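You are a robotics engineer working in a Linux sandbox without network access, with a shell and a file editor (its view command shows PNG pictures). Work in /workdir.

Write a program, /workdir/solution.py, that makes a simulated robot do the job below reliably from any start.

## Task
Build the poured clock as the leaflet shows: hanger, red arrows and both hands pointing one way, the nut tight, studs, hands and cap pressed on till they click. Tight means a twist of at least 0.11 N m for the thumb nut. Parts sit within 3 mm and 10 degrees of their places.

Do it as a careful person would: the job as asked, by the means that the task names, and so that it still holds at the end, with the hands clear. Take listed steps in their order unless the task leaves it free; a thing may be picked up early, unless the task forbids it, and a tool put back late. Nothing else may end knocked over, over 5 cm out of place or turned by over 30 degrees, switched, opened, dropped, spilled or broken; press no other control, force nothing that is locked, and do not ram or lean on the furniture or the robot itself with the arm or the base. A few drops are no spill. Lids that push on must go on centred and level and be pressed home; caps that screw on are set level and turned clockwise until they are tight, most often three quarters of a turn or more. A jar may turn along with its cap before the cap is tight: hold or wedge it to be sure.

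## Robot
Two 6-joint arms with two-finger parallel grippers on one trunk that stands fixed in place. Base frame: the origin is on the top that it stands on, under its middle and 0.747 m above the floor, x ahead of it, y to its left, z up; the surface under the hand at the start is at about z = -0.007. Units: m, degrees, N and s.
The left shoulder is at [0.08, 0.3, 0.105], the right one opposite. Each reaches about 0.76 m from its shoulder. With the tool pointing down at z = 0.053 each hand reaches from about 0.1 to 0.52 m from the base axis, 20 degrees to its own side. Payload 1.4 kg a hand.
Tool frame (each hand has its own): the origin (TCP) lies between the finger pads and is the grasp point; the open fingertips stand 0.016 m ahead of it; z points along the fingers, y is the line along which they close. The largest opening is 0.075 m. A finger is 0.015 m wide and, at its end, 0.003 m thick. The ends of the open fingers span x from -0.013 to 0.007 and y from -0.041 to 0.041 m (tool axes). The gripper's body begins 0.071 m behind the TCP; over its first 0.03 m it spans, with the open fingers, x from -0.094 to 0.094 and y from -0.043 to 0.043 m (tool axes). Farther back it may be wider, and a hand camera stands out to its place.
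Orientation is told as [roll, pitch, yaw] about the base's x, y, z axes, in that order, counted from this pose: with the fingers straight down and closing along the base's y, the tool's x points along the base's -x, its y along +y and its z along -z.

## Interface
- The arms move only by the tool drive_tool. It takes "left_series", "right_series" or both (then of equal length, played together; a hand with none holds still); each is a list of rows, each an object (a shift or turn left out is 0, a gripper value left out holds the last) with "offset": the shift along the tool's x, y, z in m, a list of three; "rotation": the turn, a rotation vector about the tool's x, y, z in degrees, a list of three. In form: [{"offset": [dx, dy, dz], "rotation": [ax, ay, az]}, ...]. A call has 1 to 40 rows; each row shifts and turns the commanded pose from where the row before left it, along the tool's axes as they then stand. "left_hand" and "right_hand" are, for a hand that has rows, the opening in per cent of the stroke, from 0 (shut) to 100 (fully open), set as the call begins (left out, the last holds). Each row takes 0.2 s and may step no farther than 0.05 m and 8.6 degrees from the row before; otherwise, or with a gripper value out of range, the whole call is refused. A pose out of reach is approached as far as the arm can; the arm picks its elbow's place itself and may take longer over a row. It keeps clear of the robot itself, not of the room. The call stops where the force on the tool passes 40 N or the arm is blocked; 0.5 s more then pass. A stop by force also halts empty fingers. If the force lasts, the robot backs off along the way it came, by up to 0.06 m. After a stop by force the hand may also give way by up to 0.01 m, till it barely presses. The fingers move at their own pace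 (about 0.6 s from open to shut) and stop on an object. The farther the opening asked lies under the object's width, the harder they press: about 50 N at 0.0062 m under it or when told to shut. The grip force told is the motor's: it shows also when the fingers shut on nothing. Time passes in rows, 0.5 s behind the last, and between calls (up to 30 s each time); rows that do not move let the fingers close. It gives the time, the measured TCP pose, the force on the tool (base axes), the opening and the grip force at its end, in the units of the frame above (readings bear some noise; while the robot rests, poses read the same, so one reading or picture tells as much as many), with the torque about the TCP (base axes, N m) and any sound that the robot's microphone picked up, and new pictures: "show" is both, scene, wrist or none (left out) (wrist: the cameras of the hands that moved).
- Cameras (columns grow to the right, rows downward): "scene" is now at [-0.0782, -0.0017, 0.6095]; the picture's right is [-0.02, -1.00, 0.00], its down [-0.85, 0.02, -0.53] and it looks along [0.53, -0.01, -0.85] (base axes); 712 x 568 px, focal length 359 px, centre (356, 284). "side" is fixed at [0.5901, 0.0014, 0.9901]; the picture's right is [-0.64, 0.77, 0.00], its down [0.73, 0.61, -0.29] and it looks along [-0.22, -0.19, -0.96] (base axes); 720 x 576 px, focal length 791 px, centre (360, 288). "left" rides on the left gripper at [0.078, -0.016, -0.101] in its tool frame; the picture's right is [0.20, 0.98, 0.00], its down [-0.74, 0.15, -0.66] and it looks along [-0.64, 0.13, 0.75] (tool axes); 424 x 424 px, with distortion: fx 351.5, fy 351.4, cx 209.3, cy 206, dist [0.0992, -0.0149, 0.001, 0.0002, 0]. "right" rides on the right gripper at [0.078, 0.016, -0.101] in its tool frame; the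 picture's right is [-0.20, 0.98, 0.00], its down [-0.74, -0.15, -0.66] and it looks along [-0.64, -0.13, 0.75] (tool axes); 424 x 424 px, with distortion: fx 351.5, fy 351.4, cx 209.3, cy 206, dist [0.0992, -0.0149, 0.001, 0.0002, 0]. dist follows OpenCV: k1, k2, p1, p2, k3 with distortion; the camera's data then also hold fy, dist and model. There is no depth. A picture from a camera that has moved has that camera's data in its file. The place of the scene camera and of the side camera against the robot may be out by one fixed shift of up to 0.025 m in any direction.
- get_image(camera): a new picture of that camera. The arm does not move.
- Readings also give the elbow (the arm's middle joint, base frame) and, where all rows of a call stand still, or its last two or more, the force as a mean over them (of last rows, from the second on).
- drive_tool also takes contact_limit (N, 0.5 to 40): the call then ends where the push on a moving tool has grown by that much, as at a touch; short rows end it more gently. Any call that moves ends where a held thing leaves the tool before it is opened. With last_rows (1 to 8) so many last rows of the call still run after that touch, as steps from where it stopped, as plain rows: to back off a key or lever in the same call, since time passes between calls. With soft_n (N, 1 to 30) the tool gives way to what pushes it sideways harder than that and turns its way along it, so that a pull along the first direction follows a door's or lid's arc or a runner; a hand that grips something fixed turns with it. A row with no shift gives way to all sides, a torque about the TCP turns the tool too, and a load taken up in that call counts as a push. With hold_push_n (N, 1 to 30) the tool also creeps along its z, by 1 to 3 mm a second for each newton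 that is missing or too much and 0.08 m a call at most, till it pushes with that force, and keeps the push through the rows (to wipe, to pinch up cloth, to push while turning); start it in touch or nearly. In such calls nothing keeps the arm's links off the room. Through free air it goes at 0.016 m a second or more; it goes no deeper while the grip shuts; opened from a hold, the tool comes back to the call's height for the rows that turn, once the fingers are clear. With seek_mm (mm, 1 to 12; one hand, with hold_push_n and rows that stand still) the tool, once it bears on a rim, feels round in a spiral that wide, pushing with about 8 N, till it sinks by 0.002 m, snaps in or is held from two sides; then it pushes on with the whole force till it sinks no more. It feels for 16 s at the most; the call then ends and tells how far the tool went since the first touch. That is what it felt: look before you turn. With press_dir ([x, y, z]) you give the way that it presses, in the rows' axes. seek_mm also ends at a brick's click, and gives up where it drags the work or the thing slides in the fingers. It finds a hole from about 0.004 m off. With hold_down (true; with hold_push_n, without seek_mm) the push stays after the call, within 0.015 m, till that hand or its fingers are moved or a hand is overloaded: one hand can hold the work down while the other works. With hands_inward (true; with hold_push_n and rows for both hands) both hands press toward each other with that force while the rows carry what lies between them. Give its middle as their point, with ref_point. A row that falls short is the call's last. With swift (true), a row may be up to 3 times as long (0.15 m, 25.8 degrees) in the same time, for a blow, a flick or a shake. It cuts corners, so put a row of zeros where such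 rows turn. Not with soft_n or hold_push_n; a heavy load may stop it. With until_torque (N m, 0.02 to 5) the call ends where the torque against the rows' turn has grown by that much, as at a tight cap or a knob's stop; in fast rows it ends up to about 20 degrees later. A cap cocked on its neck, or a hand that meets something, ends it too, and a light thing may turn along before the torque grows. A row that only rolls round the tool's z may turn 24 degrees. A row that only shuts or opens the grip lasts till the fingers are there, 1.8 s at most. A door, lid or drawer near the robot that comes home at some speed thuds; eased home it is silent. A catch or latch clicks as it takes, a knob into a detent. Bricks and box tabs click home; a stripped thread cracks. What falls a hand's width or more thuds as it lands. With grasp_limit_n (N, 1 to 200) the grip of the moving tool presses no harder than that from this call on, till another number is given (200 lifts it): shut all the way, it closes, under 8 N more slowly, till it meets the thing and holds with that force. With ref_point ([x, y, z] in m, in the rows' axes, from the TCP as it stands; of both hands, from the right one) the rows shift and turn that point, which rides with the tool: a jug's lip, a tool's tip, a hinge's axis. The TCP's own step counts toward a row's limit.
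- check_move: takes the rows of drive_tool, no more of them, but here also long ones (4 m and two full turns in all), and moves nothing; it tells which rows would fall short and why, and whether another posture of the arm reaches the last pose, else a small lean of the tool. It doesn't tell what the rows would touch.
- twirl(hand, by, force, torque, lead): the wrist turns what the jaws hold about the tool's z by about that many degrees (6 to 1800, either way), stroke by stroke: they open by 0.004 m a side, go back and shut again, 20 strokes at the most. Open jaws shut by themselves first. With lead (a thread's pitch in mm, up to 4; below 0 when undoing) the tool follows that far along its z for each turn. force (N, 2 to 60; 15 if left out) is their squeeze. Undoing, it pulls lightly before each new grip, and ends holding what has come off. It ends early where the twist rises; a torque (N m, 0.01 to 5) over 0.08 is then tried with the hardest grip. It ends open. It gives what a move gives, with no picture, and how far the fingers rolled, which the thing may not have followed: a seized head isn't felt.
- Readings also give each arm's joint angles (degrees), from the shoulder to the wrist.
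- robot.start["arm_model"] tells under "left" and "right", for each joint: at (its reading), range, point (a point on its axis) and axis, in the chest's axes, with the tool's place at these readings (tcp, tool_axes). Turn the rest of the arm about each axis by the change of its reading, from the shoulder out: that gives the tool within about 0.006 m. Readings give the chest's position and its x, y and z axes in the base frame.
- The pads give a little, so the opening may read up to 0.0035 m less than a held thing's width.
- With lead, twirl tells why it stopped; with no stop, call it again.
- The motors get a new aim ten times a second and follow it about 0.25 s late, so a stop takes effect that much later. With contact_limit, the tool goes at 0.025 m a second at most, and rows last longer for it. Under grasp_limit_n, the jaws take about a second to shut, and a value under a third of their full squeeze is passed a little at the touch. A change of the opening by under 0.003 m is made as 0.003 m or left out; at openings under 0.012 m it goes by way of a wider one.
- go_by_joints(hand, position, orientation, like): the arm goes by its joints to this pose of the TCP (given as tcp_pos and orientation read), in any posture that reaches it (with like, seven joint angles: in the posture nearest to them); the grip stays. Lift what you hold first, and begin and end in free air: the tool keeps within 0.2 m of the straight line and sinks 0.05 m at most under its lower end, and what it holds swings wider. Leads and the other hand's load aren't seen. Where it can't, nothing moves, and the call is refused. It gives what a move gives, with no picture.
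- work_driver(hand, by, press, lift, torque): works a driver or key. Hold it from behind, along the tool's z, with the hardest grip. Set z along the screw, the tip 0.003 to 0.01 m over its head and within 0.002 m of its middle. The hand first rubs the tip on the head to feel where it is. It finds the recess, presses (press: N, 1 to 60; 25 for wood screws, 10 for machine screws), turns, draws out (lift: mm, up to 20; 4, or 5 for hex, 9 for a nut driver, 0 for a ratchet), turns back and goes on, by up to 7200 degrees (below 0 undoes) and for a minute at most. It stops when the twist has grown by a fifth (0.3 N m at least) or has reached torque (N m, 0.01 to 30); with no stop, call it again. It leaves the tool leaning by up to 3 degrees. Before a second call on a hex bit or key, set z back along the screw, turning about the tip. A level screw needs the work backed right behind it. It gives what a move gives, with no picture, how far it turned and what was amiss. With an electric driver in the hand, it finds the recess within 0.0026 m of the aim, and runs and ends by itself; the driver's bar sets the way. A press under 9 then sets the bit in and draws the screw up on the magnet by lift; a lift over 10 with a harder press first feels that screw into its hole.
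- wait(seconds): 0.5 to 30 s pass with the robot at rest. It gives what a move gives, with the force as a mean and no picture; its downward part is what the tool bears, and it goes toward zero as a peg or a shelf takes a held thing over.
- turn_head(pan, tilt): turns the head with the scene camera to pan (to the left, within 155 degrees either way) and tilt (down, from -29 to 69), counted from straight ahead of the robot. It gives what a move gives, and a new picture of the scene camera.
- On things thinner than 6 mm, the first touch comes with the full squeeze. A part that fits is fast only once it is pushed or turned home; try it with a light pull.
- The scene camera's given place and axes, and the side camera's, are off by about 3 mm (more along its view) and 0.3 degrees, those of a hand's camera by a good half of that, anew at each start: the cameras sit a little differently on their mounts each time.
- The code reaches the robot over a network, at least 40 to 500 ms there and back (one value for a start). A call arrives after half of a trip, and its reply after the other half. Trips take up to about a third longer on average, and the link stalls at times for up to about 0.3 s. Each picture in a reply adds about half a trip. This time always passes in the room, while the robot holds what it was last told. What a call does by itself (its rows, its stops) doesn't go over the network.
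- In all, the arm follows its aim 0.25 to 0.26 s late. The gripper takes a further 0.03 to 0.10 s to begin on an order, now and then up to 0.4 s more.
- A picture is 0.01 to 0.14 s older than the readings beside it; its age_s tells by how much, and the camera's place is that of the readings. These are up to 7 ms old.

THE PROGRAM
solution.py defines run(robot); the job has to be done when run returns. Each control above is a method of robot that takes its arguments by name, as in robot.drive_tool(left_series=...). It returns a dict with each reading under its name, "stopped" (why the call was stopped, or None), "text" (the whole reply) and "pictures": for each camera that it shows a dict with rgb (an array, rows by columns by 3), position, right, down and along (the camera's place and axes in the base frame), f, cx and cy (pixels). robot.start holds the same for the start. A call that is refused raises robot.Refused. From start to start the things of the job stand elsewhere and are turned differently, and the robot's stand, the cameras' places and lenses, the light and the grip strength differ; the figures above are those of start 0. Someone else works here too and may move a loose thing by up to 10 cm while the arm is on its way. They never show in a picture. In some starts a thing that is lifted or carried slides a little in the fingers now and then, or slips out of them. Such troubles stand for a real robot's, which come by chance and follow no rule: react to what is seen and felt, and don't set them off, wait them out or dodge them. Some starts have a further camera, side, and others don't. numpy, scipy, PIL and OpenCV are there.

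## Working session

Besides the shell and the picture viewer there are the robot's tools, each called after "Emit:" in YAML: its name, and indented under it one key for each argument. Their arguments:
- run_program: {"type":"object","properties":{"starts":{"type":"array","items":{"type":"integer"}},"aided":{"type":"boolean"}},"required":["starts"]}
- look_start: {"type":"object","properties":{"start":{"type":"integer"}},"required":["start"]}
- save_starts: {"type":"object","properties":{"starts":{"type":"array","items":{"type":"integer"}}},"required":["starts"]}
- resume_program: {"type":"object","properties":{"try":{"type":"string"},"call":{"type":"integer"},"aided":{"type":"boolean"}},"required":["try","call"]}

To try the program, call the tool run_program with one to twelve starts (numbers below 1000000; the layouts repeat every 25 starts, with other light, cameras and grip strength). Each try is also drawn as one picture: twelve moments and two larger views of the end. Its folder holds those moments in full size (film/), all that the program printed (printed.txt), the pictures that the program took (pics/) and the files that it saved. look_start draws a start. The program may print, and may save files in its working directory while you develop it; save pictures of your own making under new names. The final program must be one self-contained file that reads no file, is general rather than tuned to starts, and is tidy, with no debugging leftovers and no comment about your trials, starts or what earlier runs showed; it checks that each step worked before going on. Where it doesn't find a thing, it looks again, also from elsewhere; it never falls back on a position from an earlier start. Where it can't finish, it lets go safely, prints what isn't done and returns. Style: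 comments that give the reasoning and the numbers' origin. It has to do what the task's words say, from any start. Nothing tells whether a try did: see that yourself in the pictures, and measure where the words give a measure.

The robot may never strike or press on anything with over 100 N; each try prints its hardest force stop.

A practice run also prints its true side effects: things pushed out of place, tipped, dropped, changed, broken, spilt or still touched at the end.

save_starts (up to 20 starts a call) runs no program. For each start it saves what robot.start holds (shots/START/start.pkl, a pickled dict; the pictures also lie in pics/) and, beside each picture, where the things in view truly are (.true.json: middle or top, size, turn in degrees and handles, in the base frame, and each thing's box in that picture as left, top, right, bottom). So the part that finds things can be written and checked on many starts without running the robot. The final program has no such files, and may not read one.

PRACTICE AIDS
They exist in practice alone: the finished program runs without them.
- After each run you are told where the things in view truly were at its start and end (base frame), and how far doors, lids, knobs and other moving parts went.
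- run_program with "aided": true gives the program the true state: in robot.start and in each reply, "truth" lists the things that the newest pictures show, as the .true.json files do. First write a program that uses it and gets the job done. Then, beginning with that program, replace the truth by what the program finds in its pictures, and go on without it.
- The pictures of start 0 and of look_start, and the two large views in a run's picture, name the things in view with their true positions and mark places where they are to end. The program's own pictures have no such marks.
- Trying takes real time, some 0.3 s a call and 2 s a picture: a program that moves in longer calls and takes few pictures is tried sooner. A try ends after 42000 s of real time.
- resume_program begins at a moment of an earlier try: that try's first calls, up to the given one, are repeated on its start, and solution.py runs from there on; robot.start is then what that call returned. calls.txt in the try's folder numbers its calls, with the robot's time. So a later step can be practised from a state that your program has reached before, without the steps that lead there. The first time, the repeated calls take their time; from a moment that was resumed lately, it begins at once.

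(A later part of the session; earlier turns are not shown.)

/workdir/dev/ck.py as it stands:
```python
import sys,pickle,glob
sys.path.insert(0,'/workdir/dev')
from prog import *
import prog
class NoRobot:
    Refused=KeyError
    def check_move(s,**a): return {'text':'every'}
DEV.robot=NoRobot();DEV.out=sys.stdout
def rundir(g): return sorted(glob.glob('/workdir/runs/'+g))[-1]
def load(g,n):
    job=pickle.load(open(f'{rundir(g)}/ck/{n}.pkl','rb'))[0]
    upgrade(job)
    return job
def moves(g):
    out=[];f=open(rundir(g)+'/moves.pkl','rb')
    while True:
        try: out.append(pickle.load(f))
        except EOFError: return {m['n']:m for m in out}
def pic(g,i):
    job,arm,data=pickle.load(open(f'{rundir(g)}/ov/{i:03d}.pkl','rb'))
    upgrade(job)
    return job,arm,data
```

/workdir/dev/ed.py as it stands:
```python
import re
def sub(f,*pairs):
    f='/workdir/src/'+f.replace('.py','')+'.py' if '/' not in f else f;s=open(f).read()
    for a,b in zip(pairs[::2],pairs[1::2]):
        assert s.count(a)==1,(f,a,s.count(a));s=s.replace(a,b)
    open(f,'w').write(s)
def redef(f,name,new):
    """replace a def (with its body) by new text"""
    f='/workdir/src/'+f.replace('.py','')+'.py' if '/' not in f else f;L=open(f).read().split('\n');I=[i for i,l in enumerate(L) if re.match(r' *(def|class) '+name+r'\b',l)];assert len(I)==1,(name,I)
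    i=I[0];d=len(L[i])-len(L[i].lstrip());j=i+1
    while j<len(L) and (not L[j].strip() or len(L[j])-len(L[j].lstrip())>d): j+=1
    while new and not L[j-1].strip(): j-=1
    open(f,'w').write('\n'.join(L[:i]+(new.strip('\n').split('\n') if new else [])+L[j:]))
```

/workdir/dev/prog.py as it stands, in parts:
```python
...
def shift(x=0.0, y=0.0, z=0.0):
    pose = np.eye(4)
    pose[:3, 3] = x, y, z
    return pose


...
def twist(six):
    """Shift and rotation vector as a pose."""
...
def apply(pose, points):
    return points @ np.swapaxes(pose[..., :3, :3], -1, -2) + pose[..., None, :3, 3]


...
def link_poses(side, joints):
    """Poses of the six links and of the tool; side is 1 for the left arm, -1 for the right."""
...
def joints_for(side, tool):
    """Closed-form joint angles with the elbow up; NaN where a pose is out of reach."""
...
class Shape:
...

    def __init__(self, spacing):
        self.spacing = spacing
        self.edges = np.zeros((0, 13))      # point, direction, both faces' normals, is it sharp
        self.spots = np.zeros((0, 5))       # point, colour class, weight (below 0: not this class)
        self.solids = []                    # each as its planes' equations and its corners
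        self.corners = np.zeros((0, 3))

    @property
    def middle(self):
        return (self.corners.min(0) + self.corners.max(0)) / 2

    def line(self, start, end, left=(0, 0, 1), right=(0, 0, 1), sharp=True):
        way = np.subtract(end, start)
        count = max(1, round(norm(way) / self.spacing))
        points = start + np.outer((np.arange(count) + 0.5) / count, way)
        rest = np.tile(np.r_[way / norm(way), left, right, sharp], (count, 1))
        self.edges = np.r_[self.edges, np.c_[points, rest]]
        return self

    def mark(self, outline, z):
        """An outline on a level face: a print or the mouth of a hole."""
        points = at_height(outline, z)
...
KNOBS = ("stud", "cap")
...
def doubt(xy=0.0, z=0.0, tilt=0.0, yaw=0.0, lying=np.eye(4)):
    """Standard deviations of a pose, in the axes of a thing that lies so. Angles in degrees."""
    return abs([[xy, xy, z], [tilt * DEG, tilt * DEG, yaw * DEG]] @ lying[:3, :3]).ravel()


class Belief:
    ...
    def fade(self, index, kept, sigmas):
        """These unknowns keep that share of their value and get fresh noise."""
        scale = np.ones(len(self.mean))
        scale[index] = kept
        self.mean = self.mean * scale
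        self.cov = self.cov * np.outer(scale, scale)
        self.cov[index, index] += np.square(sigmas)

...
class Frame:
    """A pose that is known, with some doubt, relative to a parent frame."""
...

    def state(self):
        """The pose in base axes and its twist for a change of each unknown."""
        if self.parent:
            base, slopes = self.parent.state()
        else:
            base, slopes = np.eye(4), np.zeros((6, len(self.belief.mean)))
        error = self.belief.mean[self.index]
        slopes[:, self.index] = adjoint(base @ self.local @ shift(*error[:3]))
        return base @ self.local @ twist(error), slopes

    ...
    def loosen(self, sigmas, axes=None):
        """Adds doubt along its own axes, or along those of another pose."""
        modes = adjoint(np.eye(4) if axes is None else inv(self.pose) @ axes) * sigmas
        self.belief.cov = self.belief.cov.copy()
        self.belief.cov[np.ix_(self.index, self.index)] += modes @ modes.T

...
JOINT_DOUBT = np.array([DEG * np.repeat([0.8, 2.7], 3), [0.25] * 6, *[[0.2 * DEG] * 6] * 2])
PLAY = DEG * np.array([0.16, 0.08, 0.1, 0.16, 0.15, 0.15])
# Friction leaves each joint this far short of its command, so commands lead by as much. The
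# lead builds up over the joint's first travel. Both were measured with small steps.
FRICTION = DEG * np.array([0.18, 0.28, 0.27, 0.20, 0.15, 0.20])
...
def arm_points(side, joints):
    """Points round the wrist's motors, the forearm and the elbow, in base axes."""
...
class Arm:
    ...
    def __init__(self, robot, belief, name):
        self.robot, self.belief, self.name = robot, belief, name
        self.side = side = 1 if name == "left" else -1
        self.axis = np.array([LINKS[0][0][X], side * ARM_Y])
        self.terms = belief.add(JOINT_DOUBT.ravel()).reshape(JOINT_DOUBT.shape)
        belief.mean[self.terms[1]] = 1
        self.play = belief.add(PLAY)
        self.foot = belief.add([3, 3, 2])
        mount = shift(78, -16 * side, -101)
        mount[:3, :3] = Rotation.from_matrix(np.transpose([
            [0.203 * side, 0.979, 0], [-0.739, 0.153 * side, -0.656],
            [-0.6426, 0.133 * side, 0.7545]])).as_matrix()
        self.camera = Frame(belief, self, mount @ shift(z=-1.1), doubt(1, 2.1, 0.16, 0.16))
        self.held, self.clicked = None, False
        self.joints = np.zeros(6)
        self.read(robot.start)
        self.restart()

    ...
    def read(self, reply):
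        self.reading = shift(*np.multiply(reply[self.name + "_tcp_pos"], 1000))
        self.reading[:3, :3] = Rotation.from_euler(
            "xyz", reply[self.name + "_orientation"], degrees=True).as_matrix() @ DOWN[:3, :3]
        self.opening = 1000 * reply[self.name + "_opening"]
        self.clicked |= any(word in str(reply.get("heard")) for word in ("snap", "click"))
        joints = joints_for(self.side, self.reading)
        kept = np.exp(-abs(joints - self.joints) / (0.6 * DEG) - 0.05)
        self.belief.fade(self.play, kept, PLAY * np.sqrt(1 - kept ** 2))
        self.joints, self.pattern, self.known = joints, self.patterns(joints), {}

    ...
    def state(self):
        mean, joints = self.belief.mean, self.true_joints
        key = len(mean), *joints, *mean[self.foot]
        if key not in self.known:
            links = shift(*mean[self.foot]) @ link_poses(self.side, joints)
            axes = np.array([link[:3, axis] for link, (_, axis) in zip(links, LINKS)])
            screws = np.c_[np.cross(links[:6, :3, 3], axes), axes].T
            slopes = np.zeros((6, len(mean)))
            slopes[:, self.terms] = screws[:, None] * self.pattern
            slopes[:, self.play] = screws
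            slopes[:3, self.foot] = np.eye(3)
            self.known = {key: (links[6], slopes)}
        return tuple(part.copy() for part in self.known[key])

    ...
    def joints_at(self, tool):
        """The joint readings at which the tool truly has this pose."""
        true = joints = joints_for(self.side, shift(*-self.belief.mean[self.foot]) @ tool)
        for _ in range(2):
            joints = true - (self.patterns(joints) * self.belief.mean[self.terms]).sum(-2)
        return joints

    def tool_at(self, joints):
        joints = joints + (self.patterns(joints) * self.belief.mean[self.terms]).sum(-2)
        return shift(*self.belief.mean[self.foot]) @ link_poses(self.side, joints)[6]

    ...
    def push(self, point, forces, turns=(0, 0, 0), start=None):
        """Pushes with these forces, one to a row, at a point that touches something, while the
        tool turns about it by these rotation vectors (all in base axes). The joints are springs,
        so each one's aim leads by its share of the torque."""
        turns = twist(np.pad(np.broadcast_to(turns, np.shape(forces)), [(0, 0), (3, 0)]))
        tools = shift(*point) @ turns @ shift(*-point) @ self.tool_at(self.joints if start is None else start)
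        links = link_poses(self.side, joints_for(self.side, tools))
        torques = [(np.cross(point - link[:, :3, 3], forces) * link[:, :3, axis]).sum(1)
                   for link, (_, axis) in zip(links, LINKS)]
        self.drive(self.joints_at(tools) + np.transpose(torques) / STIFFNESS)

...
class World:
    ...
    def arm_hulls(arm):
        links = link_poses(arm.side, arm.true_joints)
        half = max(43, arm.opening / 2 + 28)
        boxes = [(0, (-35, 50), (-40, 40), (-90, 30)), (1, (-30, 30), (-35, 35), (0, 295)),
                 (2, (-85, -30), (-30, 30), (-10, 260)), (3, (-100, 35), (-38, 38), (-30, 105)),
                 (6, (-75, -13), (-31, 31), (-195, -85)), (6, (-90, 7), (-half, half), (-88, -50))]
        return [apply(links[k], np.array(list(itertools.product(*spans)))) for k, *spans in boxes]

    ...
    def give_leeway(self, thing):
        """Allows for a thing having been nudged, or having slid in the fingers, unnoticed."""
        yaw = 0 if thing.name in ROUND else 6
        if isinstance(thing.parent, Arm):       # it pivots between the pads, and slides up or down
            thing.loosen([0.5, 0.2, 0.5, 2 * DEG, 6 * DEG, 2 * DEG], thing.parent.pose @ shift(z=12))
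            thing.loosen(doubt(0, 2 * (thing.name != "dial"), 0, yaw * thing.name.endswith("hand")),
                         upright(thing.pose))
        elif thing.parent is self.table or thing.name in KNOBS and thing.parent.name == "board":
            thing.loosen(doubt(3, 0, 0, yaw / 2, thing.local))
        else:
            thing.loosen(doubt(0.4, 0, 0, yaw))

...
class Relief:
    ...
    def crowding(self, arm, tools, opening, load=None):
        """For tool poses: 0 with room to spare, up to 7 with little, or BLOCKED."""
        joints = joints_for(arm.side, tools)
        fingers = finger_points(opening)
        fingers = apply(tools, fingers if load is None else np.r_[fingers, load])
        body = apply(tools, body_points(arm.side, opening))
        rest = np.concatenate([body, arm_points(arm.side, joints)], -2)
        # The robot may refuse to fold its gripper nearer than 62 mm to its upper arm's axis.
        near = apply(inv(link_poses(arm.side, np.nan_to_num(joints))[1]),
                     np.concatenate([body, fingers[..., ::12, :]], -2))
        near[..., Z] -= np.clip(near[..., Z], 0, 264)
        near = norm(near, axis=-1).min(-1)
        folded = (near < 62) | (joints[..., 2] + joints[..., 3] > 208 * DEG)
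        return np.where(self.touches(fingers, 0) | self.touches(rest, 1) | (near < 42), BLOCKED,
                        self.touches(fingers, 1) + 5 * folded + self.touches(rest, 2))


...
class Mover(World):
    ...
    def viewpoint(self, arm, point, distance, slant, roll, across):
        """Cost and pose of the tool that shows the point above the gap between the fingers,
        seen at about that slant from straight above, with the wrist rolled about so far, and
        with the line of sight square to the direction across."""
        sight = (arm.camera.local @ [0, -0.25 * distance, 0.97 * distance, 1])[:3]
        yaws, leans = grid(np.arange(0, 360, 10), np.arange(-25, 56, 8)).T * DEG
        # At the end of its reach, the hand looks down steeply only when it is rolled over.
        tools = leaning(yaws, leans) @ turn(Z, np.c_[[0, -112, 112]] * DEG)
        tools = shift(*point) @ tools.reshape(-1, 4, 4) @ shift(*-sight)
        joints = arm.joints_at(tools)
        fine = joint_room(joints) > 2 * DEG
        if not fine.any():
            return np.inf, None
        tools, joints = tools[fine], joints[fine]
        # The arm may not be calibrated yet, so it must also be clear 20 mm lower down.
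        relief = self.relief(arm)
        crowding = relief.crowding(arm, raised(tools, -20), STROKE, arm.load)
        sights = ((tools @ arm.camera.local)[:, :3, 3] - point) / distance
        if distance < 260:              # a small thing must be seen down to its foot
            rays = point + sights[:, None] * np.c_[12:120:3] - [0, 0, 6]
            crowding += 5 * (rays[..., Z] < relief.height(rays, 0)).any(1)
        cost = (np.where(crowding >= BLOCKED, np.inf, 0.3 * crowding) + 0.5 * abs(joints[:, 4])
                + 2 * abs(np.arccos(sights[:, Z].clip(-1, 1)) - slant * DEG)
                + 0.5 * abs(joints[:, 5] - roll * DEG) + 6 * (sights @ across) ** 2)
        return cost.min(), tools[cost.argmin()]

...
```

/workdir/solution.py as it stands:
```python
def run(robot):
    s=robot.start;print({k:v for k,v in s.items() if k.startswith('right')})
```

```bash
cd /workdir/dev; cat bc.py; cat bs2.py; cat hooks.py
```

```text
from ck import *
DEV.out=None;out=[]
for run in sys.argv[2:]:
  last={}
  for f in sorted(glob.glob(f'/workdir/runs/{run}/ov/*.pkl')):
    i=int(f[-7:-4]);j,arm,data=pic(run,i)
    if arm is None or arm.held is j.kit['dial'] or i<8 or abs(last.get(arm.side,0)-arm.joints).max()<0.15: continue
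    last[arm.side]=arm.joints;p=j.picture(arm,data);B=j.belief
    B.fade(arm.play,1,5*PLAY);m0,c0=B.mean,B.cov
    for k in ('board','holder'):
        b=j.kit[k];B.mean,B.cov=m0,c0
        if not b.parent or len(Outline(p,b,j.placed()).edges)<60: continue
        rec=[];up=B.update;B.update=lambda r,m:(rec.append(r),up(r,m))
        ok=j.fit(p,b);del B.update
        if ok>0.93:
            pose,sl=b.seen_from(p.camera);W=rec[-1]@np.linalg.pinv(sl)
            out.append((run,i,arm.side,k,arm.joints,arm.pattern,pose,W,arm.camera.local,b.pose,B.mean[arm.terms]))
pickle.dump(out,open(sys.argv[1],'wb'));print(len(out))
from ck import *
for st in sys.argv[1].split(','):
 for side in (1,-1):
  D=[d for d in pickle.load(open(f'bc{st}.pkl','rb')) if d[2]==side]
  if len(D)<12: continue
  P0={d[3]:upright(d[9]) for d in D};Q=np.array([d[4] for d in D]);PT=np.array([d[5] for d in D]);isb=np.array([d[3]=='board' for d in D]);MI=inv(np.array([d[6] for d in D]));W=np.array([d[7] for d in D])
  def res(x,dq=0):
    q=Q+(PT*x[:24].reshape(4,6)).sum(1)+dq;c=shift(60,side*300,0)
    T=c@twist(np.r_[0,0,0,x[37:39],0])@inv(c)@link_poses(side,q)[6]
    ob=[shift(z=x[36]-P0[n][2,3])@P0[n]@shift(*x[k:k+2])@turn(Z,x[k+2]) for n,k in (('holder',30),('board',33))]
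    E=MI@inv(T@D[0][8]@twist(x[24:30]))@np.where(isb[:,None,None],ob[1],ob[0])
    return np.einsum('nij,nj->ni',W,np.c_[E[:,:3,3],Rotation.from_matrix(E[:,:3,:3]).as_rotvec()])
  pr=np.r_[JOINT_DOUBT.ravel(),doubt(1,2,.16,.16),[30,30,.1]*2,10,2*DEG,2*DEG];x0=np.zeros(39);x0[6:12]=1;x=x0.copy();x[:24]=D[-1][10].ravel()
  J=np.stack([res(x,e)-res(x) for e in np.diag(PLAY)],-1);Ws=inv(np.linalg.cholesky(np.eye(6)*2+J@J.transpose(0,2,1)))
  f=lambda x:np.r_[np.einsum('nij,nj->ni',Ws,res(x)).ravel(),(x-x0)/pr]
  for it in range(5):
    r=f(x);A=np.array([(f(x+e*1e-3)-r)/1e-3 for e in np.diag(pr)]).T;w=np.r_[np.repeat(1/np.sqrt(1+(r[:-39].reshape(-1,6)**2).sum(1)/(5 if it else 1e9)),6),np.ones(39)]
    x=x-pr*np.linalg.lstsq(A*w[:,None],r*w,rcond=None)[0]
  r=f(x);m=norm(r[:-39].reshape(-1,6),axis=1);print(st,side,len(D),'chi2',(r**2).sum().round(),'med',np.median(m).round(2),'off',(x[:6]/DEG).round(1),'tilt',x[37:]/DEG)
  J=5*J;dq=-5*PLAY*np.einsum('nji,njk,nk->ni',J,inv(np.eye(6)*2+J@J.transpose(0,2,1)),res(x));dp=(link_poses(side,Q+dq)[6]-link_poses(side,Q)[6])[:,:3,3]
  print('    jres',(1.48*np.median(abs(dq),0)/DEG),[(int(Q[k,2]/DEG),dp[k].round().astype(int).tolist()) for k in np.argsort(Q[:,2])[:9] if Q[k,2]<32*DEG])
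# ---- dev hooks
import pickle,os,time,json,traceback,sys
np.set_printoptions(suppress=True,linewidth=200,precision=2)
cv2.setNumThreads(1)
class DEV: out=None;save=False;npic=0;last=None;ov=None;truth={};robot=None;line='';patience=2;F=12;until=None;t0=time.time()
def log(*a):
    flush_picture()
    if DEV.out: print(*a,file=DEV.out,flush=True)
def flush_picture():
    if DEV.line and DEV.out: print(f'   p{DEV.npic}:'+DEV.line,file=DEV.out,flush=True)
    if DEV.line and DEV.save and DEV.ov is not None: cv2.imwrite(f'ov/{DEV.npic:03d}.jpg',DEV.ov,[cv2.IMWRITE_JPEG_QUALITY,88])
    DEV.line=''
def log_picture(world,picture):
    if picture is DEV.last: return
    flush_picture();DEV.last=picture;DEV.npic+=1;DEV.line=' '
    DEV.ov=cv2.resize(picture.rgb[...,::-1],None,fx=2,fy=2,interpolation=cv2.INTER_CUBIC)
    if DEV.save:
        os.makedirs('ov',exist_ok=True);arm=[a for a in world.arms if a.camera is picture.camera]
        pickle.dump((world,arm[0] if arm else None,DEV.robot.data[id(picture.rgb)]),open(f'ov/{DEV.npic:03d}.pkl','wb'))
def log_fit(picture,outline,share,colour,merit,mean,cov):
    t=outline.thing;d=t.belief.mean-mean;s=np.sqrt(np.diag(cov))+1e-9;m=np.sqrt(abs((d/s)@np.linalg.solve(cov/np.outer(s,s)+1e-9*np.eye(len(d)),d/s)))
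    DEV.line+=f" {t.name[:4]}{'' if merit else '!'}({len(outline.edges)} {share:.2f} {colour:.1f} m{m:.1f})"
    if DEV.ov is not None and picture is DEV.last:
        for u in outline.trace(t.within(picture.camera))[0]:
            if abs(u).max()<2000: cv2.circle(DEV.ov,tuple(np.round(((u+.5)*2-.5)*16).astype(int)),13,(0,255,0) if merit else (255,0,255),-1,cv2.LINE_AA,4)
def extras(r): return {k:v for k,v in r.items() if not k.startswith(('left_','right_','chest','head','left j','right j')) and k not in('stopped','text','time','truth','pictures')}
def log_move(arm,n,options,r):
    if DEV.save:
        with open('moves.pkl','ab') as f: pickle.dump(dict(n=DEV.robot.n,rows=n,side=arm.side,aim=arm.aim,slack=arm.slack,cmd=joints_for(arm.side,arm.command),q=arm.joints,F=r[arm.name+'_ft_force'],T=r[arm.name+'_wrist_torque'],trim=arm.trim,t=r['time'],stopped=r['stopped']),f)
    o={k:v for k,v in options.items() if k!='show'}
    log(f"  c{DEV.robot.n} {arm.name[0]} {n}r at",arm.pose[:3,3].round(1),'lag',(arm.command[:3,3]-arm.reading[:3,3]).round(1),'F',np.array(r[arm.name+'_ft_force']).round(0),f'op {arm.opening:.1f}',o or '',r['stopped'] or '',extras(r) or '')
class Proxy:
    def __init__(s,r): s.r=r;s.start=r.start;s.Refused=r.Refused;s.n=0;s.data={};s.note(r.start)
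    def __reduce__(s): return (the_robot,())
    def note(s,r):
        for p in (r.get('pictures') or {}).values(): s.data[id(p['rgb'])]=p
        while len(s.data)>12: s.data.pop(next(iter(s.data)))
        if r.get('truth'): DEV.truth=r['truth']
    def __getattr__(s,k):
        f=getattr(s.r,k)
        def g(**a):
            s.n+=1;r=f(**a);s.note(r);return r
        return g
def the_robot(): return DEV.robot
def log_truth(*things):
    for t in things:
        c=[o for o in DEV.truth if o['name'].endswith(t.name)]
        if c:
            p=apply(t.pose,(t.shape.corners.min(0)+t.shape.corners.max(0))[None]/2)[0];o=min(c,key=lambda o:norm(np.array(o['centre'])*1e3-p))
            log('   TRUE',t.name,np.array(o['centre'])*1e3,'z',np.array(o['foot_top_z'])*1e3,'yaw',o['yaw'],'tilt',o.get('tilt'),'| est',p.round(1),f'yaw {yaw_of(t.pose)/DEG:.1f} tilt {tilt_of(t.pose)/DEG:.1f}')
def checkpoint(job,tag):
    log(f'== {tag} call {DEV.robot.n} real {time.time()-DEV.t0:.0f}s cpu {time.process_time():.0f}s')
    os.makedirs('ck',exist_ok=True);pickle.dump((job,DEV.npic),open(f'ck/{DEV.robot.n}.pkl','wb'))
def upgrade(job):
    for t in job.things: t.shape=SHAPES[t.name]
    job.__dict__.setdefault('failed',[])
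    for o in [job]+job.arms: o.robot=DEV.robot
    if not hasattr(job,'walls'): job.walls=Relief(-np.inf);job.walls.heights[:,job.beyond_walls]=2000
    return job
Relief.__getstate__=lambda s:np.packbits(s.heights>1000)
Relief.__setstate__=lambda s,b:setattr(s,'heights',np.float32(np.where(np.unpackbits(b).reshape(3,*Relief.SIZE),2000,-np.inf)))
def dev_run(robot):
    DEV.robot=Proxy(robot);DEV.out=open('log.txt','w');DEV.save=True;job=None
    if robot.start.get('time',1)>0.5:
        import types;sys.modules['ck']=types.SimpleNamespace(NoRobot=type('N',(),{}))
        tr,n=open('/workdir/dev/resume.txt').read().split();DEV.robot.n=int(n);job,DEV.npic=pickle.load(open(f'/workdir/runs/{tr}/ck/{n}.pkl','rb'))
        upgrade(job)
    try: main(DEV.robot,job)
    except Exception: log(traceback.format_exc());print("CRASH",traceback.format_exc()[-100:])
    log('end',DEV.robot.n,'calls',DEV.npic,'pictures',f'real {time.time()-DEV.t0:.0f}s cpu {time.process_time():.0f}s')
def main(robot,job):
    (job or Job(robot)).build()
Job.__getstate__=lambda s:{**s.__dict__,'last':None}
Thing.__getstate__=lambda s:{**s.__dict__,'shape':None}
```

```bash
cd /workdir/dev; cp -r ../src ../src_ctx10; ./E <<'X'
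from ed import *
sub('e_arm',
"""PLAY = DEG * np.array([0.16, 0.08, 0.1, 0.16, 0.15, 0.15])
""","""PLAY = DEG * np.array([0.16, 0.08, 0.1, 0.16, 0.15, 0.15])
FOOT_TILT = twist(DEG * np.array([0, 0, 0, 0.12, -0.95, 0]))    # from the same fit, for both arms
""",
"""        self.foot = belief.add([3, 3, 2])
""","""        self.foot = Frame(belief, None, shift(*self.axis) @ FOOT_TILT, doubt(3, 2, 0.18))
""",
"""        self.belief.fade(self.play, kept, PLAY * np.sqrt(1 - kept ** 2))
""","""        stretched = np.interp(joints[2] / DEG, (22, 32), (4, 1))    # the model holds less well there
        self.belief.fade(self.play, kept, stretched * PLAY * np.sqrt(1 - kept ** 2))
""",
"""        key = len(mean), *joints, *mean[self.foot]
        if key not in self.known:
            links = shift(*mean[self.foot]) @ link_poses(self.side, joints)
""","""        key = len(mean), *joints, *mean[self.foot.index]
        if key not in self.known:
            links = self.base @ link_poses(self.side, joints)
""",
"""            slopes = np.zeros((6, len(mean)))
            slopes[:, self.terms]""","""            slopes = self.foot.state()[1]
            slopes[:, self.terms]""",
"""            slopes[:3, self.foot] = np.eye(3)
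""","",
"""    def state(self):
        mean, joints""","""    @property
    def base(self):
        \"\"\"Carries the model of the arm to where its foot truly stands.\"\"\"
        return self.foot.pose @ shift(*-self.axis)

    def state(self):
        mean, joints""",
"joints_for(self.side, shift(*-self.belief.mean[self.foot]) @ tool)","joints_for(self.side, inv(self.base) @ tool)",
"return shift(*self.belief.mean[self.foot]) @ link_poses","return self.base @ link_poses",
"links = link_poses(self.side, joints_for(self.side, tools))","links = self.base @ link_poses(self.side, joints_for(self.side, inv(self.base) @ tools))",
)
sub('g_motion',
"joints = joints_for(arm.side, tools)\n","base = arm.base\n        joints = joints_for(arm.side, inv(base) @ tools)\n",
"rest = np.concatenate([body, arm_points(arm.side, joints)], -2)","rest = np.concatenate([body, apply(base, arm_points(arm.side, joints))], -2)",
"near = apply(inv(link_poses(","near = apply(inv(base @ link_poses(",
"+ 0.5 * abs(joints[:, 5] - roll * DEG) + 6 * (sights @ across) ** 2)","+ 0.5 * abs(joints[:, 5] - roll * DEG) + 6 * (sights @ across) ** 2\n                + np.interp(joints[:, 2] / DEG, (22, 32), (0.5, 0)))",
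)
sub('f_world',"links = link_poses(arm.side, arm.true_joints)","links = arm.base @ link_poses(arm.side, arm.true_joints)")
X
grep -n "link_poses\|joints_for" ../src/*.py | grep -v "^../src/a_base\|^../src/e_arm"; cat ../src/d_vision.py
```

```text
../src/f_world.py:52:        links = arm.base @ link_poses(arm.side, arm.true_joints)
../src/g_motion.py:45:        joints = joints_for(arm.side, inv(base) @ tools)
../src/g_motion.py:51:        near = apply(inv(base @ link_poses(arm.side, np.nan_to_num(joints))[1]),
../src/j_handling.py:221:        lever = norm((link_poses(arm.side, start)[3][:3, 3] - point)[:2])
# ------------------------------------------------------------------ pictures

def ramp(value, zero, one):
    return np.clip((value - zero) / (one - zero), 0, 1)


def chroma(rgb):
    """Log ratios red/green and blue/green, which shade hardly changes, and log brightness."""
    level = cv2.GaussianBlur(rgb.astype(np.float32), (0, 0), 0.7) + 6
    red, green, blue = np.moveaxis(np.log(level), -1, 0)
    return np.dstack([red - green, blue - green, np.log(level.mean(2))])


def table_colour(rgb):
    """The green top is the reference that takes out a camera's colour cast. A cast trades
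    red for blue, so the sum of both ratios still tells green from grey."""
    pixels = chroma(rgb)[::3, ::3].reshape(-1, 3)
    red, blue, light = pixels.T
    green = (abs(red + blue + 0.29) < 0.13) & (abs(red - blue) < 0.55) & (light > 4.2)
    return np.median(pixels[green], 0) if green.mean() > 0.06 else None


class Picture:
    def __init__(self, data, camera, reference):
        self.rgb, self.camera = data["rgb"], camera
        self.size = np.array(self.rgb.shape[1::-1])
        self.focal = np.array([data["f"], data.get("fy", data["f"])])
        self.centre = np.array([data["cx"], data["cy"]])
        self.lens = np.array(data.get("dist", np.zeros(5)), float)
        self.clear = np.ones(self.rgb.shape[:2], np.uint8)      # 0 where the robot is in the way
        # The square root evens out the grain; colour counts half as much again as brightness.
        root = np.sqrt(self.rgb.astype(np.float32) + 4)
        self.tone = 1.5 * root - 0.5 * root.mean(2, keepdims=True)
        red, blue, light = np.moveaxis(chroma(self.rgb) - np.float32(reference), -1, 0)
        self.layers = {0: np.dstack([*self.classes(red, blue, light), *self.edge_field()])}
        glint = cv2.getStructuringElement(cv2.MORPH_ELLIPSE, (7, 7))        # glints have no tint
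        self.tints = {name: cv2.morphologyEx(tint, cv2.MORPH_CLOSE, glint)
                      for name, tint in (("stud", 0.5 * red - blue), ("cap", red.copy()))}

    def classes(self, red, blue, light):
        """Membership of each colour class; the limits lie midway between the kit's colours."""
        neutral = np.hypot(red - 0.12, blue - 0.15)
        paling = 0 if isinstance(self.camera.parent, Arm) else 0.14     # of a stud seen from afar
        return [ramp(np.hypot(red, blue), 0.12, 0.06),
                ramp(neutral, 0.11, 0.05) * ramp(light, -0.55, -0.25),
                ramp(neutral, 0.2, 0.12) * ramp(light, -0.25, -0.55),
                ramp(np.hypot(red - 0.13, blue - 0.07), 0.12, 0.06) * ramp(light, -0.45, -0.1),
                ramp(red - blue, 0.35, 0.5) * ramp(red, 0.8, 0.6) * ramp(blue, -0.65, -0.45),
                ramp(paling - blue - 0.5 * red, 0.29, 0.44) * ramp(red + paling, 0.89, 0.74),
                ramp(red, 0.5, 0.8) * ramp(blue, -0.35, -0.15) * ramp(red - blue, 0.2, 0.45),
                ramp(np.maximum(blue - 0.05, -red), 0.18, 0.35)]

    def edge_field(self):
        """Thin edges as vectors of twice their angle: blurred, lines stay and texture cancels."""
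        smooth = cv2.GaussianBlur(self.tone, (0, 0), 0.9)
        dx, dy = cv2.Sobel(smooth, -1, 1, 0) / 8, cv2.Sobel(smooth, -1, 0, 1) / 8
        cosine, sine = (dx * dx - dy * dy).sum(2), 2 * (dx * dy).sum(2)
        power = np.hypot(cosine, sine) + 1e-9
        strength = np.sqrt(power)
        weight = ramp(strength, 0.06, 0.25) * ramp(
            strength / cv2.dilate(strength, np.ones((3, 3))), 0.6, 1.0) / power
        return cosine * weight, sine * weight

    def patches(self, thing):
        """Centres and areas of the patches that have the thing's colour."""
        member = self.layers[0][..., int(thing.shape.spots[0, 3])] * self.clear
        _, labels, _, centres = cv2.connectedComponentsWithStats(
            cv2.morphologyEx(np.uint8(member > 0.3), cv2.MORPH_CLOSE, np.ones((3, 3))))
        areas = np.bincount(labels.ravel(), member.ravel())
        keep = np.flatnonzero(areas[1:] > 1.5) + 1
        return centres[keep], areas[keep]

    def project(self, points):
        """Pixels of points in camera axes; those behind it land far outside."""
        flat = points[..., :2] / np.maximum(points[..., 2:], 1e-3)
        r2 = np.minimum((flat ** 2).sum(-1, keepdims=True), 2)
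        k1, k2, p1, p2, _ = self.lens
        skew = np.clip(2 * flat @ [[p2], [p1]], -0.1, 0.1)
        return (flat * (1 + k1 * r2 + k2 * r2 ** 2 + skew) + r2 * [p2, p1]) * self.focal + self.centre

    def on_level(self, pixels, z):
        """Where the pixels' rays meet a level plane, in base axes."""
        flat = cv2.undistortPoints(((pixels - self.centre) / self.focal)[:, None], np.eye(3),
                                   self.lens)[:, 0]
        pose = self.camera.pose
        rays = np.c_[flat, np.ones(len(flat))] @ pose[:3, :3].T
        return pose[:3, 3] + rays * ((z - pose[2, 3]) / np.minimum(rays[:, 2:], -1e-3))

    def shows(self, pixels, masked=True):
        inside = ((pixels > 3) & (pixels < self.size - 4)).all(-1)
        if not masked:
            return inside
        cell = np.where(inside[..., None], pixels + 0.5, 0).astype(int)
        return inside & (self.clear[cell[..., 1], cell[..., 0]] > 0)

    def sample(self, pixels, layer, blur):
        """Values of the colour classes (0 to 7) or of the edge field (8, 9), blurred."""
        if blur not in self.layers:
            full = self.layers[0] * self.clear[..., None]
            small = full if blur < 3 else cv2.blur(full, (3, 3))[::2, ::2]
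            self.layers[blur] = cv2.GaussianBlur(small, (0, 0), blur if blur < 3 else blur / 2)
        inside = self.shows(pixels, False)
        cell = np.where(inside[..., None], pixels / (1 if blur < 3 else 2) + 0.5, 0).astype(int)
        return self.layers[blur][cell[..., 1], cell[..., 0], layer] * inside

    def along_edge(self, pixels, normals, blur):
        """How much edge there is at the pixels that runs across the normals."""
        nx, ny = normals.T
        return (self.sample(pixels, 8, blur) * (nx * nx - ny * ny)
                + self.sample(pixels, 9, blur) * 2 * nx * ny)

    def colour_match(self, poses, spots, blur):
        pixels = self.project(apply(poses, spots[:, :3]))
        return self.sample(pixels, spots[:, 3].astype(int), blur) @ spots[:, 4]

    def cover(self, knob):
        """How much more of a knob's silhouette has its tint than has not, in mm squared."""
        pose, inside = knob.within(self.camera), np.zeros_like(self.clear)
        for _, corners in knob.shape.solids:
            self.fill(inside, apply(pose, corners), 1)
        tint = self.tints[knob.name]
        ground = np.percentile(tint[cv2.dilate(inside, np.ones((15, 15))) > 0], 25)
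        member = ramp(tint[inside & self.clear > 0] - ground, 0.15, 0.5)
        return (2 * member - 1).sum() * ((pose @ [*knob.shape.middle, 1])[Z] / self.focal[0]) ** 2

    def fill(self, mask, corners, value):
        """Paints a convex solid, given in camera axes, into the mask."""
        pixels = np.clip(self.project(corners), -3000, 3000).round().astype(np.int32)
        cv2.fillConvexPoly(mask, cv2.convexHull(pixels), value)

    def nearest_edges(self, pixels, normals, reach):
        """For each pixel the offset along its normal to a near, strong edge, and its strength."""
        steps = np.arange(-reach - 1.5, reach + 1.6, 0.5)
        line = pixels[:, None] + steps[:, None] * normals[:, None]
        tone = sum(cv2.remap(self.tone, np.float32(line + k * normals[:, None, ::-1] * [-1, 1]),
                             None, cv2.INTER_CUBIC, borderMode=cv2.BORDER_REPLICATE)
                   for k in (-1, 0, 1))
        # The square root would draw an edge to its dark side, so it is undone to locate one.
        contrast, slope = (norm(t[:, 3:-1] - t[:, 1:-3] + (t[:, 4:] - t[:, :-4]) / 2, axis=2) / 6
                           for t in (tone, tone ** 2))
        before, here, after = slope[:, :-2], slope[:, 1:-1], slope[:, 2:]
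        contrast, steps = contrast[:, 1:-1], steps[3:-3]
        peak = (here >= before) & (here > after) & (contrast > 0.2)
        merit = peak * np.minimum(contrast, 1.5) * np.exp(-0.5 * (steps / (0.6 * reach)) ** 2)
        best = np.arange(len(pixels)), merit.argmax(1)
        curve = np.minimum(before[best] - 2 * here[best] + after[best], -1e-6)
        offset = steps[best[1]] + peak[best] * 0.25 * (before[best] - after[best]) / curve
        found = pixels + offset[:, None] * normals
        return offset, np.minimum(contrast[best], 1) * peak[best] * (self.along_edge(found, normals, 0) >= 0)

    def tint_edges(self, name, pixels, normals, reach):
        """The same for the edge of a knob's tint, which shade does not disturb."""
        outward = np.sign(((pixels - pixels.mean(0)) * normals).sum(1))
        steps = np.arange(-reach - 2, reach + 2.1, 0.5)
        line = pixels[:, None] + np.outer(outward, steps)[..., None] * normals[:, None]
        tint = cv2.remap(self.tints[name], np.float32(line), None, cv2.INTER_LINEAR,
                         borderMode=cv2.BORDER_REPLICATE)
        tint -= tint.min(1, keepdims=True)
        rise = np.clip(tint.max(1, keepdims=True), 0.3, 0.8)
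        inside = ramp(tint / rise, 0.3, 0.7)
        offsets = outward * (steps[0] - 0.25 + inside.sum(1) / 2)
        # Against a dark ground the tint spreads by a pixel; a sharp edge there corrects that.
        nudges, sharp = self.nearest_edges(pixels + offsets[:, None] * normals, normals, 1.5)
        return offsets + 0.8 * nudges * (sharp > 0), inside[:, 0] * (1 - inside[:, -1])


def hidden(points, eye, blockers):
    """Which points (base axes) are hidden from the eye by (shape, pose) pairs."""
    out = np.zeros(len(points), bool)
    rays = points - eye
    rays /= norm(rays, axis=1, keepdims=True)
    for shape, pose in blockers:
        size = norm(shape.corners, axis=1).max()
        near = np.flatnonzero(norm(np.cross(rays, pose[:3, 3] - eye), axis=1) < size)
        ends = apply(inv(pose), np.r_[points[near], [eye]])
        for planes, _ in shape.solids if len(near) else []:
            height = ends @ planes[:, :3].T + planes[:, 3] + 0.15
            start, end = height[:-1], height[-1]
            cut = start / (start - end + 1e-9)
            enter = np.where(start > 0, np.where(end > 0, 9, cut), 0).max(1)
            leave = np.where(end > 0, np.where(start > 0, -9, cut), 1).min(1)
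            out[near] |= enter < leave
    return out


class Outline:
    """The edge points and colour spots of a thing that a picture should show."""

    def __init__(self, picture, thing, blockers):
        self.picture, self.thing = picture, thing
        pose, eye = thing.pose, picture.camera.pose[:3, 3]
        # A held thing lies partly before the fingers, so their mask won't do for it.
        masked = thing.parent is not picture.camera.parent
        blockers = [(other.shape, place) for other, place in blockers.items()
                    if other is not thing or len(thing.shape.solids) > 1]
        if not masked and thing.shape.solids:
            blockers.append((thing.parent.shape, thing.parent.pose))
        edges = thing.shape.edges
        sight = apply(inv(pose), eye[None]) - edges[:, :3]
        left, right = (sight * edges[:, 6:9]).sum(1) > 0, (sight * edges[:, 9:12]).sum(1) > 0
        plain = (sight * (edges[:, 6:9] + edges[:, 9:12])).sum(1) > 0.7 * norm(sight, axis=1)
        edges = edges[(left ^ right) | (plain & (edges[:, 12] > 0))]    # not at a grazing angle
        self.by_tint = thing.name in KNOBS and masked and thing.root.name != "holder"
        if self.by_tint:                # only the silhouette counts
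            beside = apply(pose, edges[:, :3] + 0.2 * (edges[:, 6:9] + edges[:, 9:12]))
            edges = edges[~hidden(2 * beside - eye, eye, [(thing.shape, pose)])]
        pixels = picture.project(apply(thing.within(picture.camera), edges[:, :3]))
        # Points closer than 2.5 pixels would tell the same.
        keep = np.unique(np.floor(pixels / 2.5) @ [1, 1e4], return_index=True)[1]
        total = len(keep)
        keep = keep[picture.shows(pixels[keep], masked)]
        self.edges = edges[keep][~hidden(apply(pose, edges[keep, :3]), eye, blockers)]
        self.share = len(self.edges) / max(total, 1)
        spots = thing.shape.spots[:None if len(self.edges) else 0]
        self.spots = spots[~hidden(apply(pose, spots[:, :3]), eye, blockers)]

    def trace(self, pose):
        """Pixels and normals of the edge points, and the pixels' slopes for the thing's twist."""
        points, project = self.edges[:, :3], self.picture.project
        pixels = project(apply(pose, points))
        along = project(apply(pose, points + 0.01 * self.edges[:, 3:6])) - pixels
        normals = along[:, ::-1] * [1, -1] / (norm(along, axis=1, keepdims=True) + 1e-12)
        slopes = (project(apply(pose @ twist(1e-5 * np.eye(6)), points)) - pixels) / 1e-5
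        return pixels, normals, np.moveaxis(slopes, 0, -1)

    def colour_share(self):
        """How well the spots in view have their colours; a half if there are none."""
        pose = self.thing.within(self.picture.camera)
        spots = self.spots[self.picture.shows(self.picture.project(apply(pose, self.spots[:, :3])))]
        return ((self.picture.colour_match(pose, spots, 0) + 0.05)
                / (np.maximum(spots[:, 4], 0).sum() + 0.1))


def rough_fit(outline, riders, random, span):
    """Where the doubt spans several pixels, tries poses drawn from it against ever less
    blurred edges and colours, within some span (mm and degrees). What rides on the thing
    helps. Gives the change of the mean."""
    picture, thing = outline.picture, outline.thing
    pose, slopes = thing.seen_from(picture.camera)
    cov = slopes @ thing.belief.cov @ slopes.T + np.diag(doubt(0.01, 0.01, 0.01, 0.01) ** 2)
    root = np.linalg.cholesky(inv(inv(cov) + np.diag(doubt(span, 99, 99, span) ** -2)))
    flow = outline.trace(pose)[2].reshape(-1, 6) @ root / np.sqrt(len(outline.edges))
    _, sizes, modes = np.linalg.svd(flow, full_matrices=False)
    if sizes[0] < 1.2:
        return 0
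    modes = modes @ root.T
    points, normals, spots = [], [], []
    parts = [outline] + [rider for rider in riders if len(rider.edges)]
    for part in parts:
        local = part.thing.within(thing)
        points.append(apply(local, part.edges[:, :3]))
        normals.append(part.trace(pose @ local)[1])
        spots.append(np.c_[apply(local, part.spots[:, :3]), part.spots[:, 3:]])
    points, normals, spots = (np.concatenate(a) for a in (points, normals, spots))
    some = random.permutation(len(points))[:160]
    count = int(np.clip(40 * np.prod(np.hypot(1, sizes / 6)), 300, 2500))
    draws = random.normal(0, 1.3, (count, 6))
    draws[0] = 0
    for blur in (7, 4, 4, 2, 2, 1)[0 if sizes[0] > 12 else 2 if sizes[0] > 4 else 3:]:
        poses = pose @ twist(draws @ modes)
        pixels = picture.project(apply(poses, points[some]))
        merit = (picture.along_edge(pixels, normals[some], blur).mean(1) * (1 + 1.2 * blur)
                 + picture.colour_match(poses, spots, blur) / (1 + len(parts))
                 - 0.004 * (draws ** 2).sum(1))
        best = draws[np.argsort(-merit)[:count // 30]]
        nudge = random.normal(0, 1, (count // 2, 6)) / np.hypot(1.5, sizes / (0.5 * blur))
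        draws = np.r_[best, np.resize(best, nudge.shape) + nudge]
    return thing.belief.cov @ slopes.T @ inv(cov) @ (best[0] @ modes)


def fine_fit(outline, prior):
    """Pulls the outline onto the picture's edges, as an iterated Kalman update from the mean
    prior. Gives the share of the points that then lie on an edge."""
    picture, thing, belief = outline.picture, outline.thing, outline.thing.belief
    for reach in (4, 3, 2, 1.5):
        pose, slopes = thing.seen_from(picture.camera)
        pixels, normals, flow = outline.trace(pose)
        offsets, strength = (picture.tint_edges(thing.name, pixels, normals, reach) if outline.by_tint
                             else picture.nearest_edges(pixels, normals, reach))
        rows = np.einsum("nk,nkj->nj", normals, flow)
        misses = offsets + rows @ slopes @ (belief.mean - prior)
        # Blur makes a thing look 0.3 pixels bigger or smaller; that is not taken for distance.
        swell = ((pixels - pixels.mean(0)) * normals).sum(1)
        swell *= 0.3 / (swell.std() + abs(swell.mean()) + 1e-6)
        left = offsets
        for _ in range(3):
            # Edges are found within 0.4 pixels, but only some 60 of them err independently.
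            weights = strength / (1 + (left / (0.25 * reach)) ** 2) / (1 + len(rows) / 60) / 0.16
            system = np.c_[swell, rows, misses] * np.sqrt(weights)[:, None]
            small = np.linalg.qr(np.r_[system, np.eye(1, 8), np.zeros((7, 8))], mode="r")[1:7, 1:]
            change = belief.gain(small[:, :6] @ slopes) @ small[:, 6]
            left = misses - rows @ slopes @ change
        belief.mean = prior + change
    belief.mean = prior
    belief.update(small[:, :6] @ slopes, small[:, 6])
    return np.mean((abs(left) < (1 if outline.by_tint else 0.8)) & (strength > 0))
```

```bash
cd /workdir/dev; ./E <<'X'
from ed import *
sub('f_world',"thing.loosen(doubt(3, 0, 0, yaw / 2, thing.local))","thing.loosen(doubt(3, 1.5 * (thing.name in KNOBS), 0, yaw / 2, thing.local))")
X
cat build.py; python build.py run; cat G; ls ../runs | tail -5
```

```text
"""python dev/build.py [final] [main file]  ->  solution.py ; always writes dev/prog.py (importable dev build)"""
import glob,sys,re
src='\n\n'.join(open(f).read() for f in sorted(glob.glob('/workdir/src/*.py')))
open('/workdir/dev/prog.py','w').write(src+'\n\n'+open('/workdir/dev/hooks.py').read())
if 'final' in sys.argv:
    open('/workdir/solution.py','w').write(''.join(l for l in src.splitlines(True) if not l.rstrip().endswith('#dev')))
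elif len(sys.argv)>1:
    extra=open('/workdir/dev/'+sys.argv[1]).read() if sys.argv[1].endswith('.py') else ''
    open('/workdir/dev/live.py','w').write(open('/workdir/dev/prog.py').read()+'\n'+extra)
    open('/workdir/solution.py','w').write("import sys,importlib.util as u\ndef run(robot):\n    s=u.spec_from_file_location('prog','/workdir/dev/live.py');m=u.module_from_spec(s);sys.modules['prog']=m;s.loader.exec_module(m);m.dev_run(robot)\n")
#!/usr/bin/env python
"""G RUNGLOB from to [kinds: c=moves p=pictures m=miss] [names to keep in pictures]"""
import sys,glob,re
a=sys.argv+[""]*5;on=False;out=''
for l in open(sorted(glob.glob('/workdir/runs/'+a[1]))[-1]+'/log.txt'):
    first=not on and re.search(a[2] or '.',l);on=on or first
    if not on: continue
    s=re.sub(r'\s+',' ',l).strip().replace('[ ','[').replace(' ]',']');s=re.sub(r'(\d)\.(?=[ \]])',r'\1',s);s=re.sub(r'(\d)\.0\b',r'\1',s)
    if re.match(r'p\d+:',s):
        if 'p' in a[4]:
            it=re.findall(r'(\w+!?)\((\d+) (\S+) (\S+) m(\S+?)\)(\*?)',s);out+='\n'+s.split()[0]+' '.join(f"{n}({c} {sh.lstrip('0')} m{m}){st}" for n,c,sh,co,m,st in it if not a[5] or n[:3] in a[5])
    elif re.match(r'c\d+ ',s):
        if 'c' in a[4] or 'heard' in s or 'leant' in s: out+='\n'+re.sub(r"\{'(left|right)_hand[^}]*\}",'',s)[:190]
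    elif s.startswith('miss'):
        if 'm' in a[4]: out+=' '+re.sub(r'(\.\d)\d',r'\1',s)
    elif s.startswith('off'): out+=' '+re.sub(r'(\.\d)\d',r'\1',s[4:])
    elif s.startswith('TRUE'):
        if 't' in a[4]: out+='\n'+re.sub(r' z \[[^]]*\]','',s[5:])
    elif not s.startswith(('specks','spin costs')): out+='\n'+re.sub(r' cpu \d+s','',s)[:200]
    if not first and a[3] and re.search(a[3],l): break
print(out.strip())
053_start15
054_start15
055_start20
056_start20
057_start20
```

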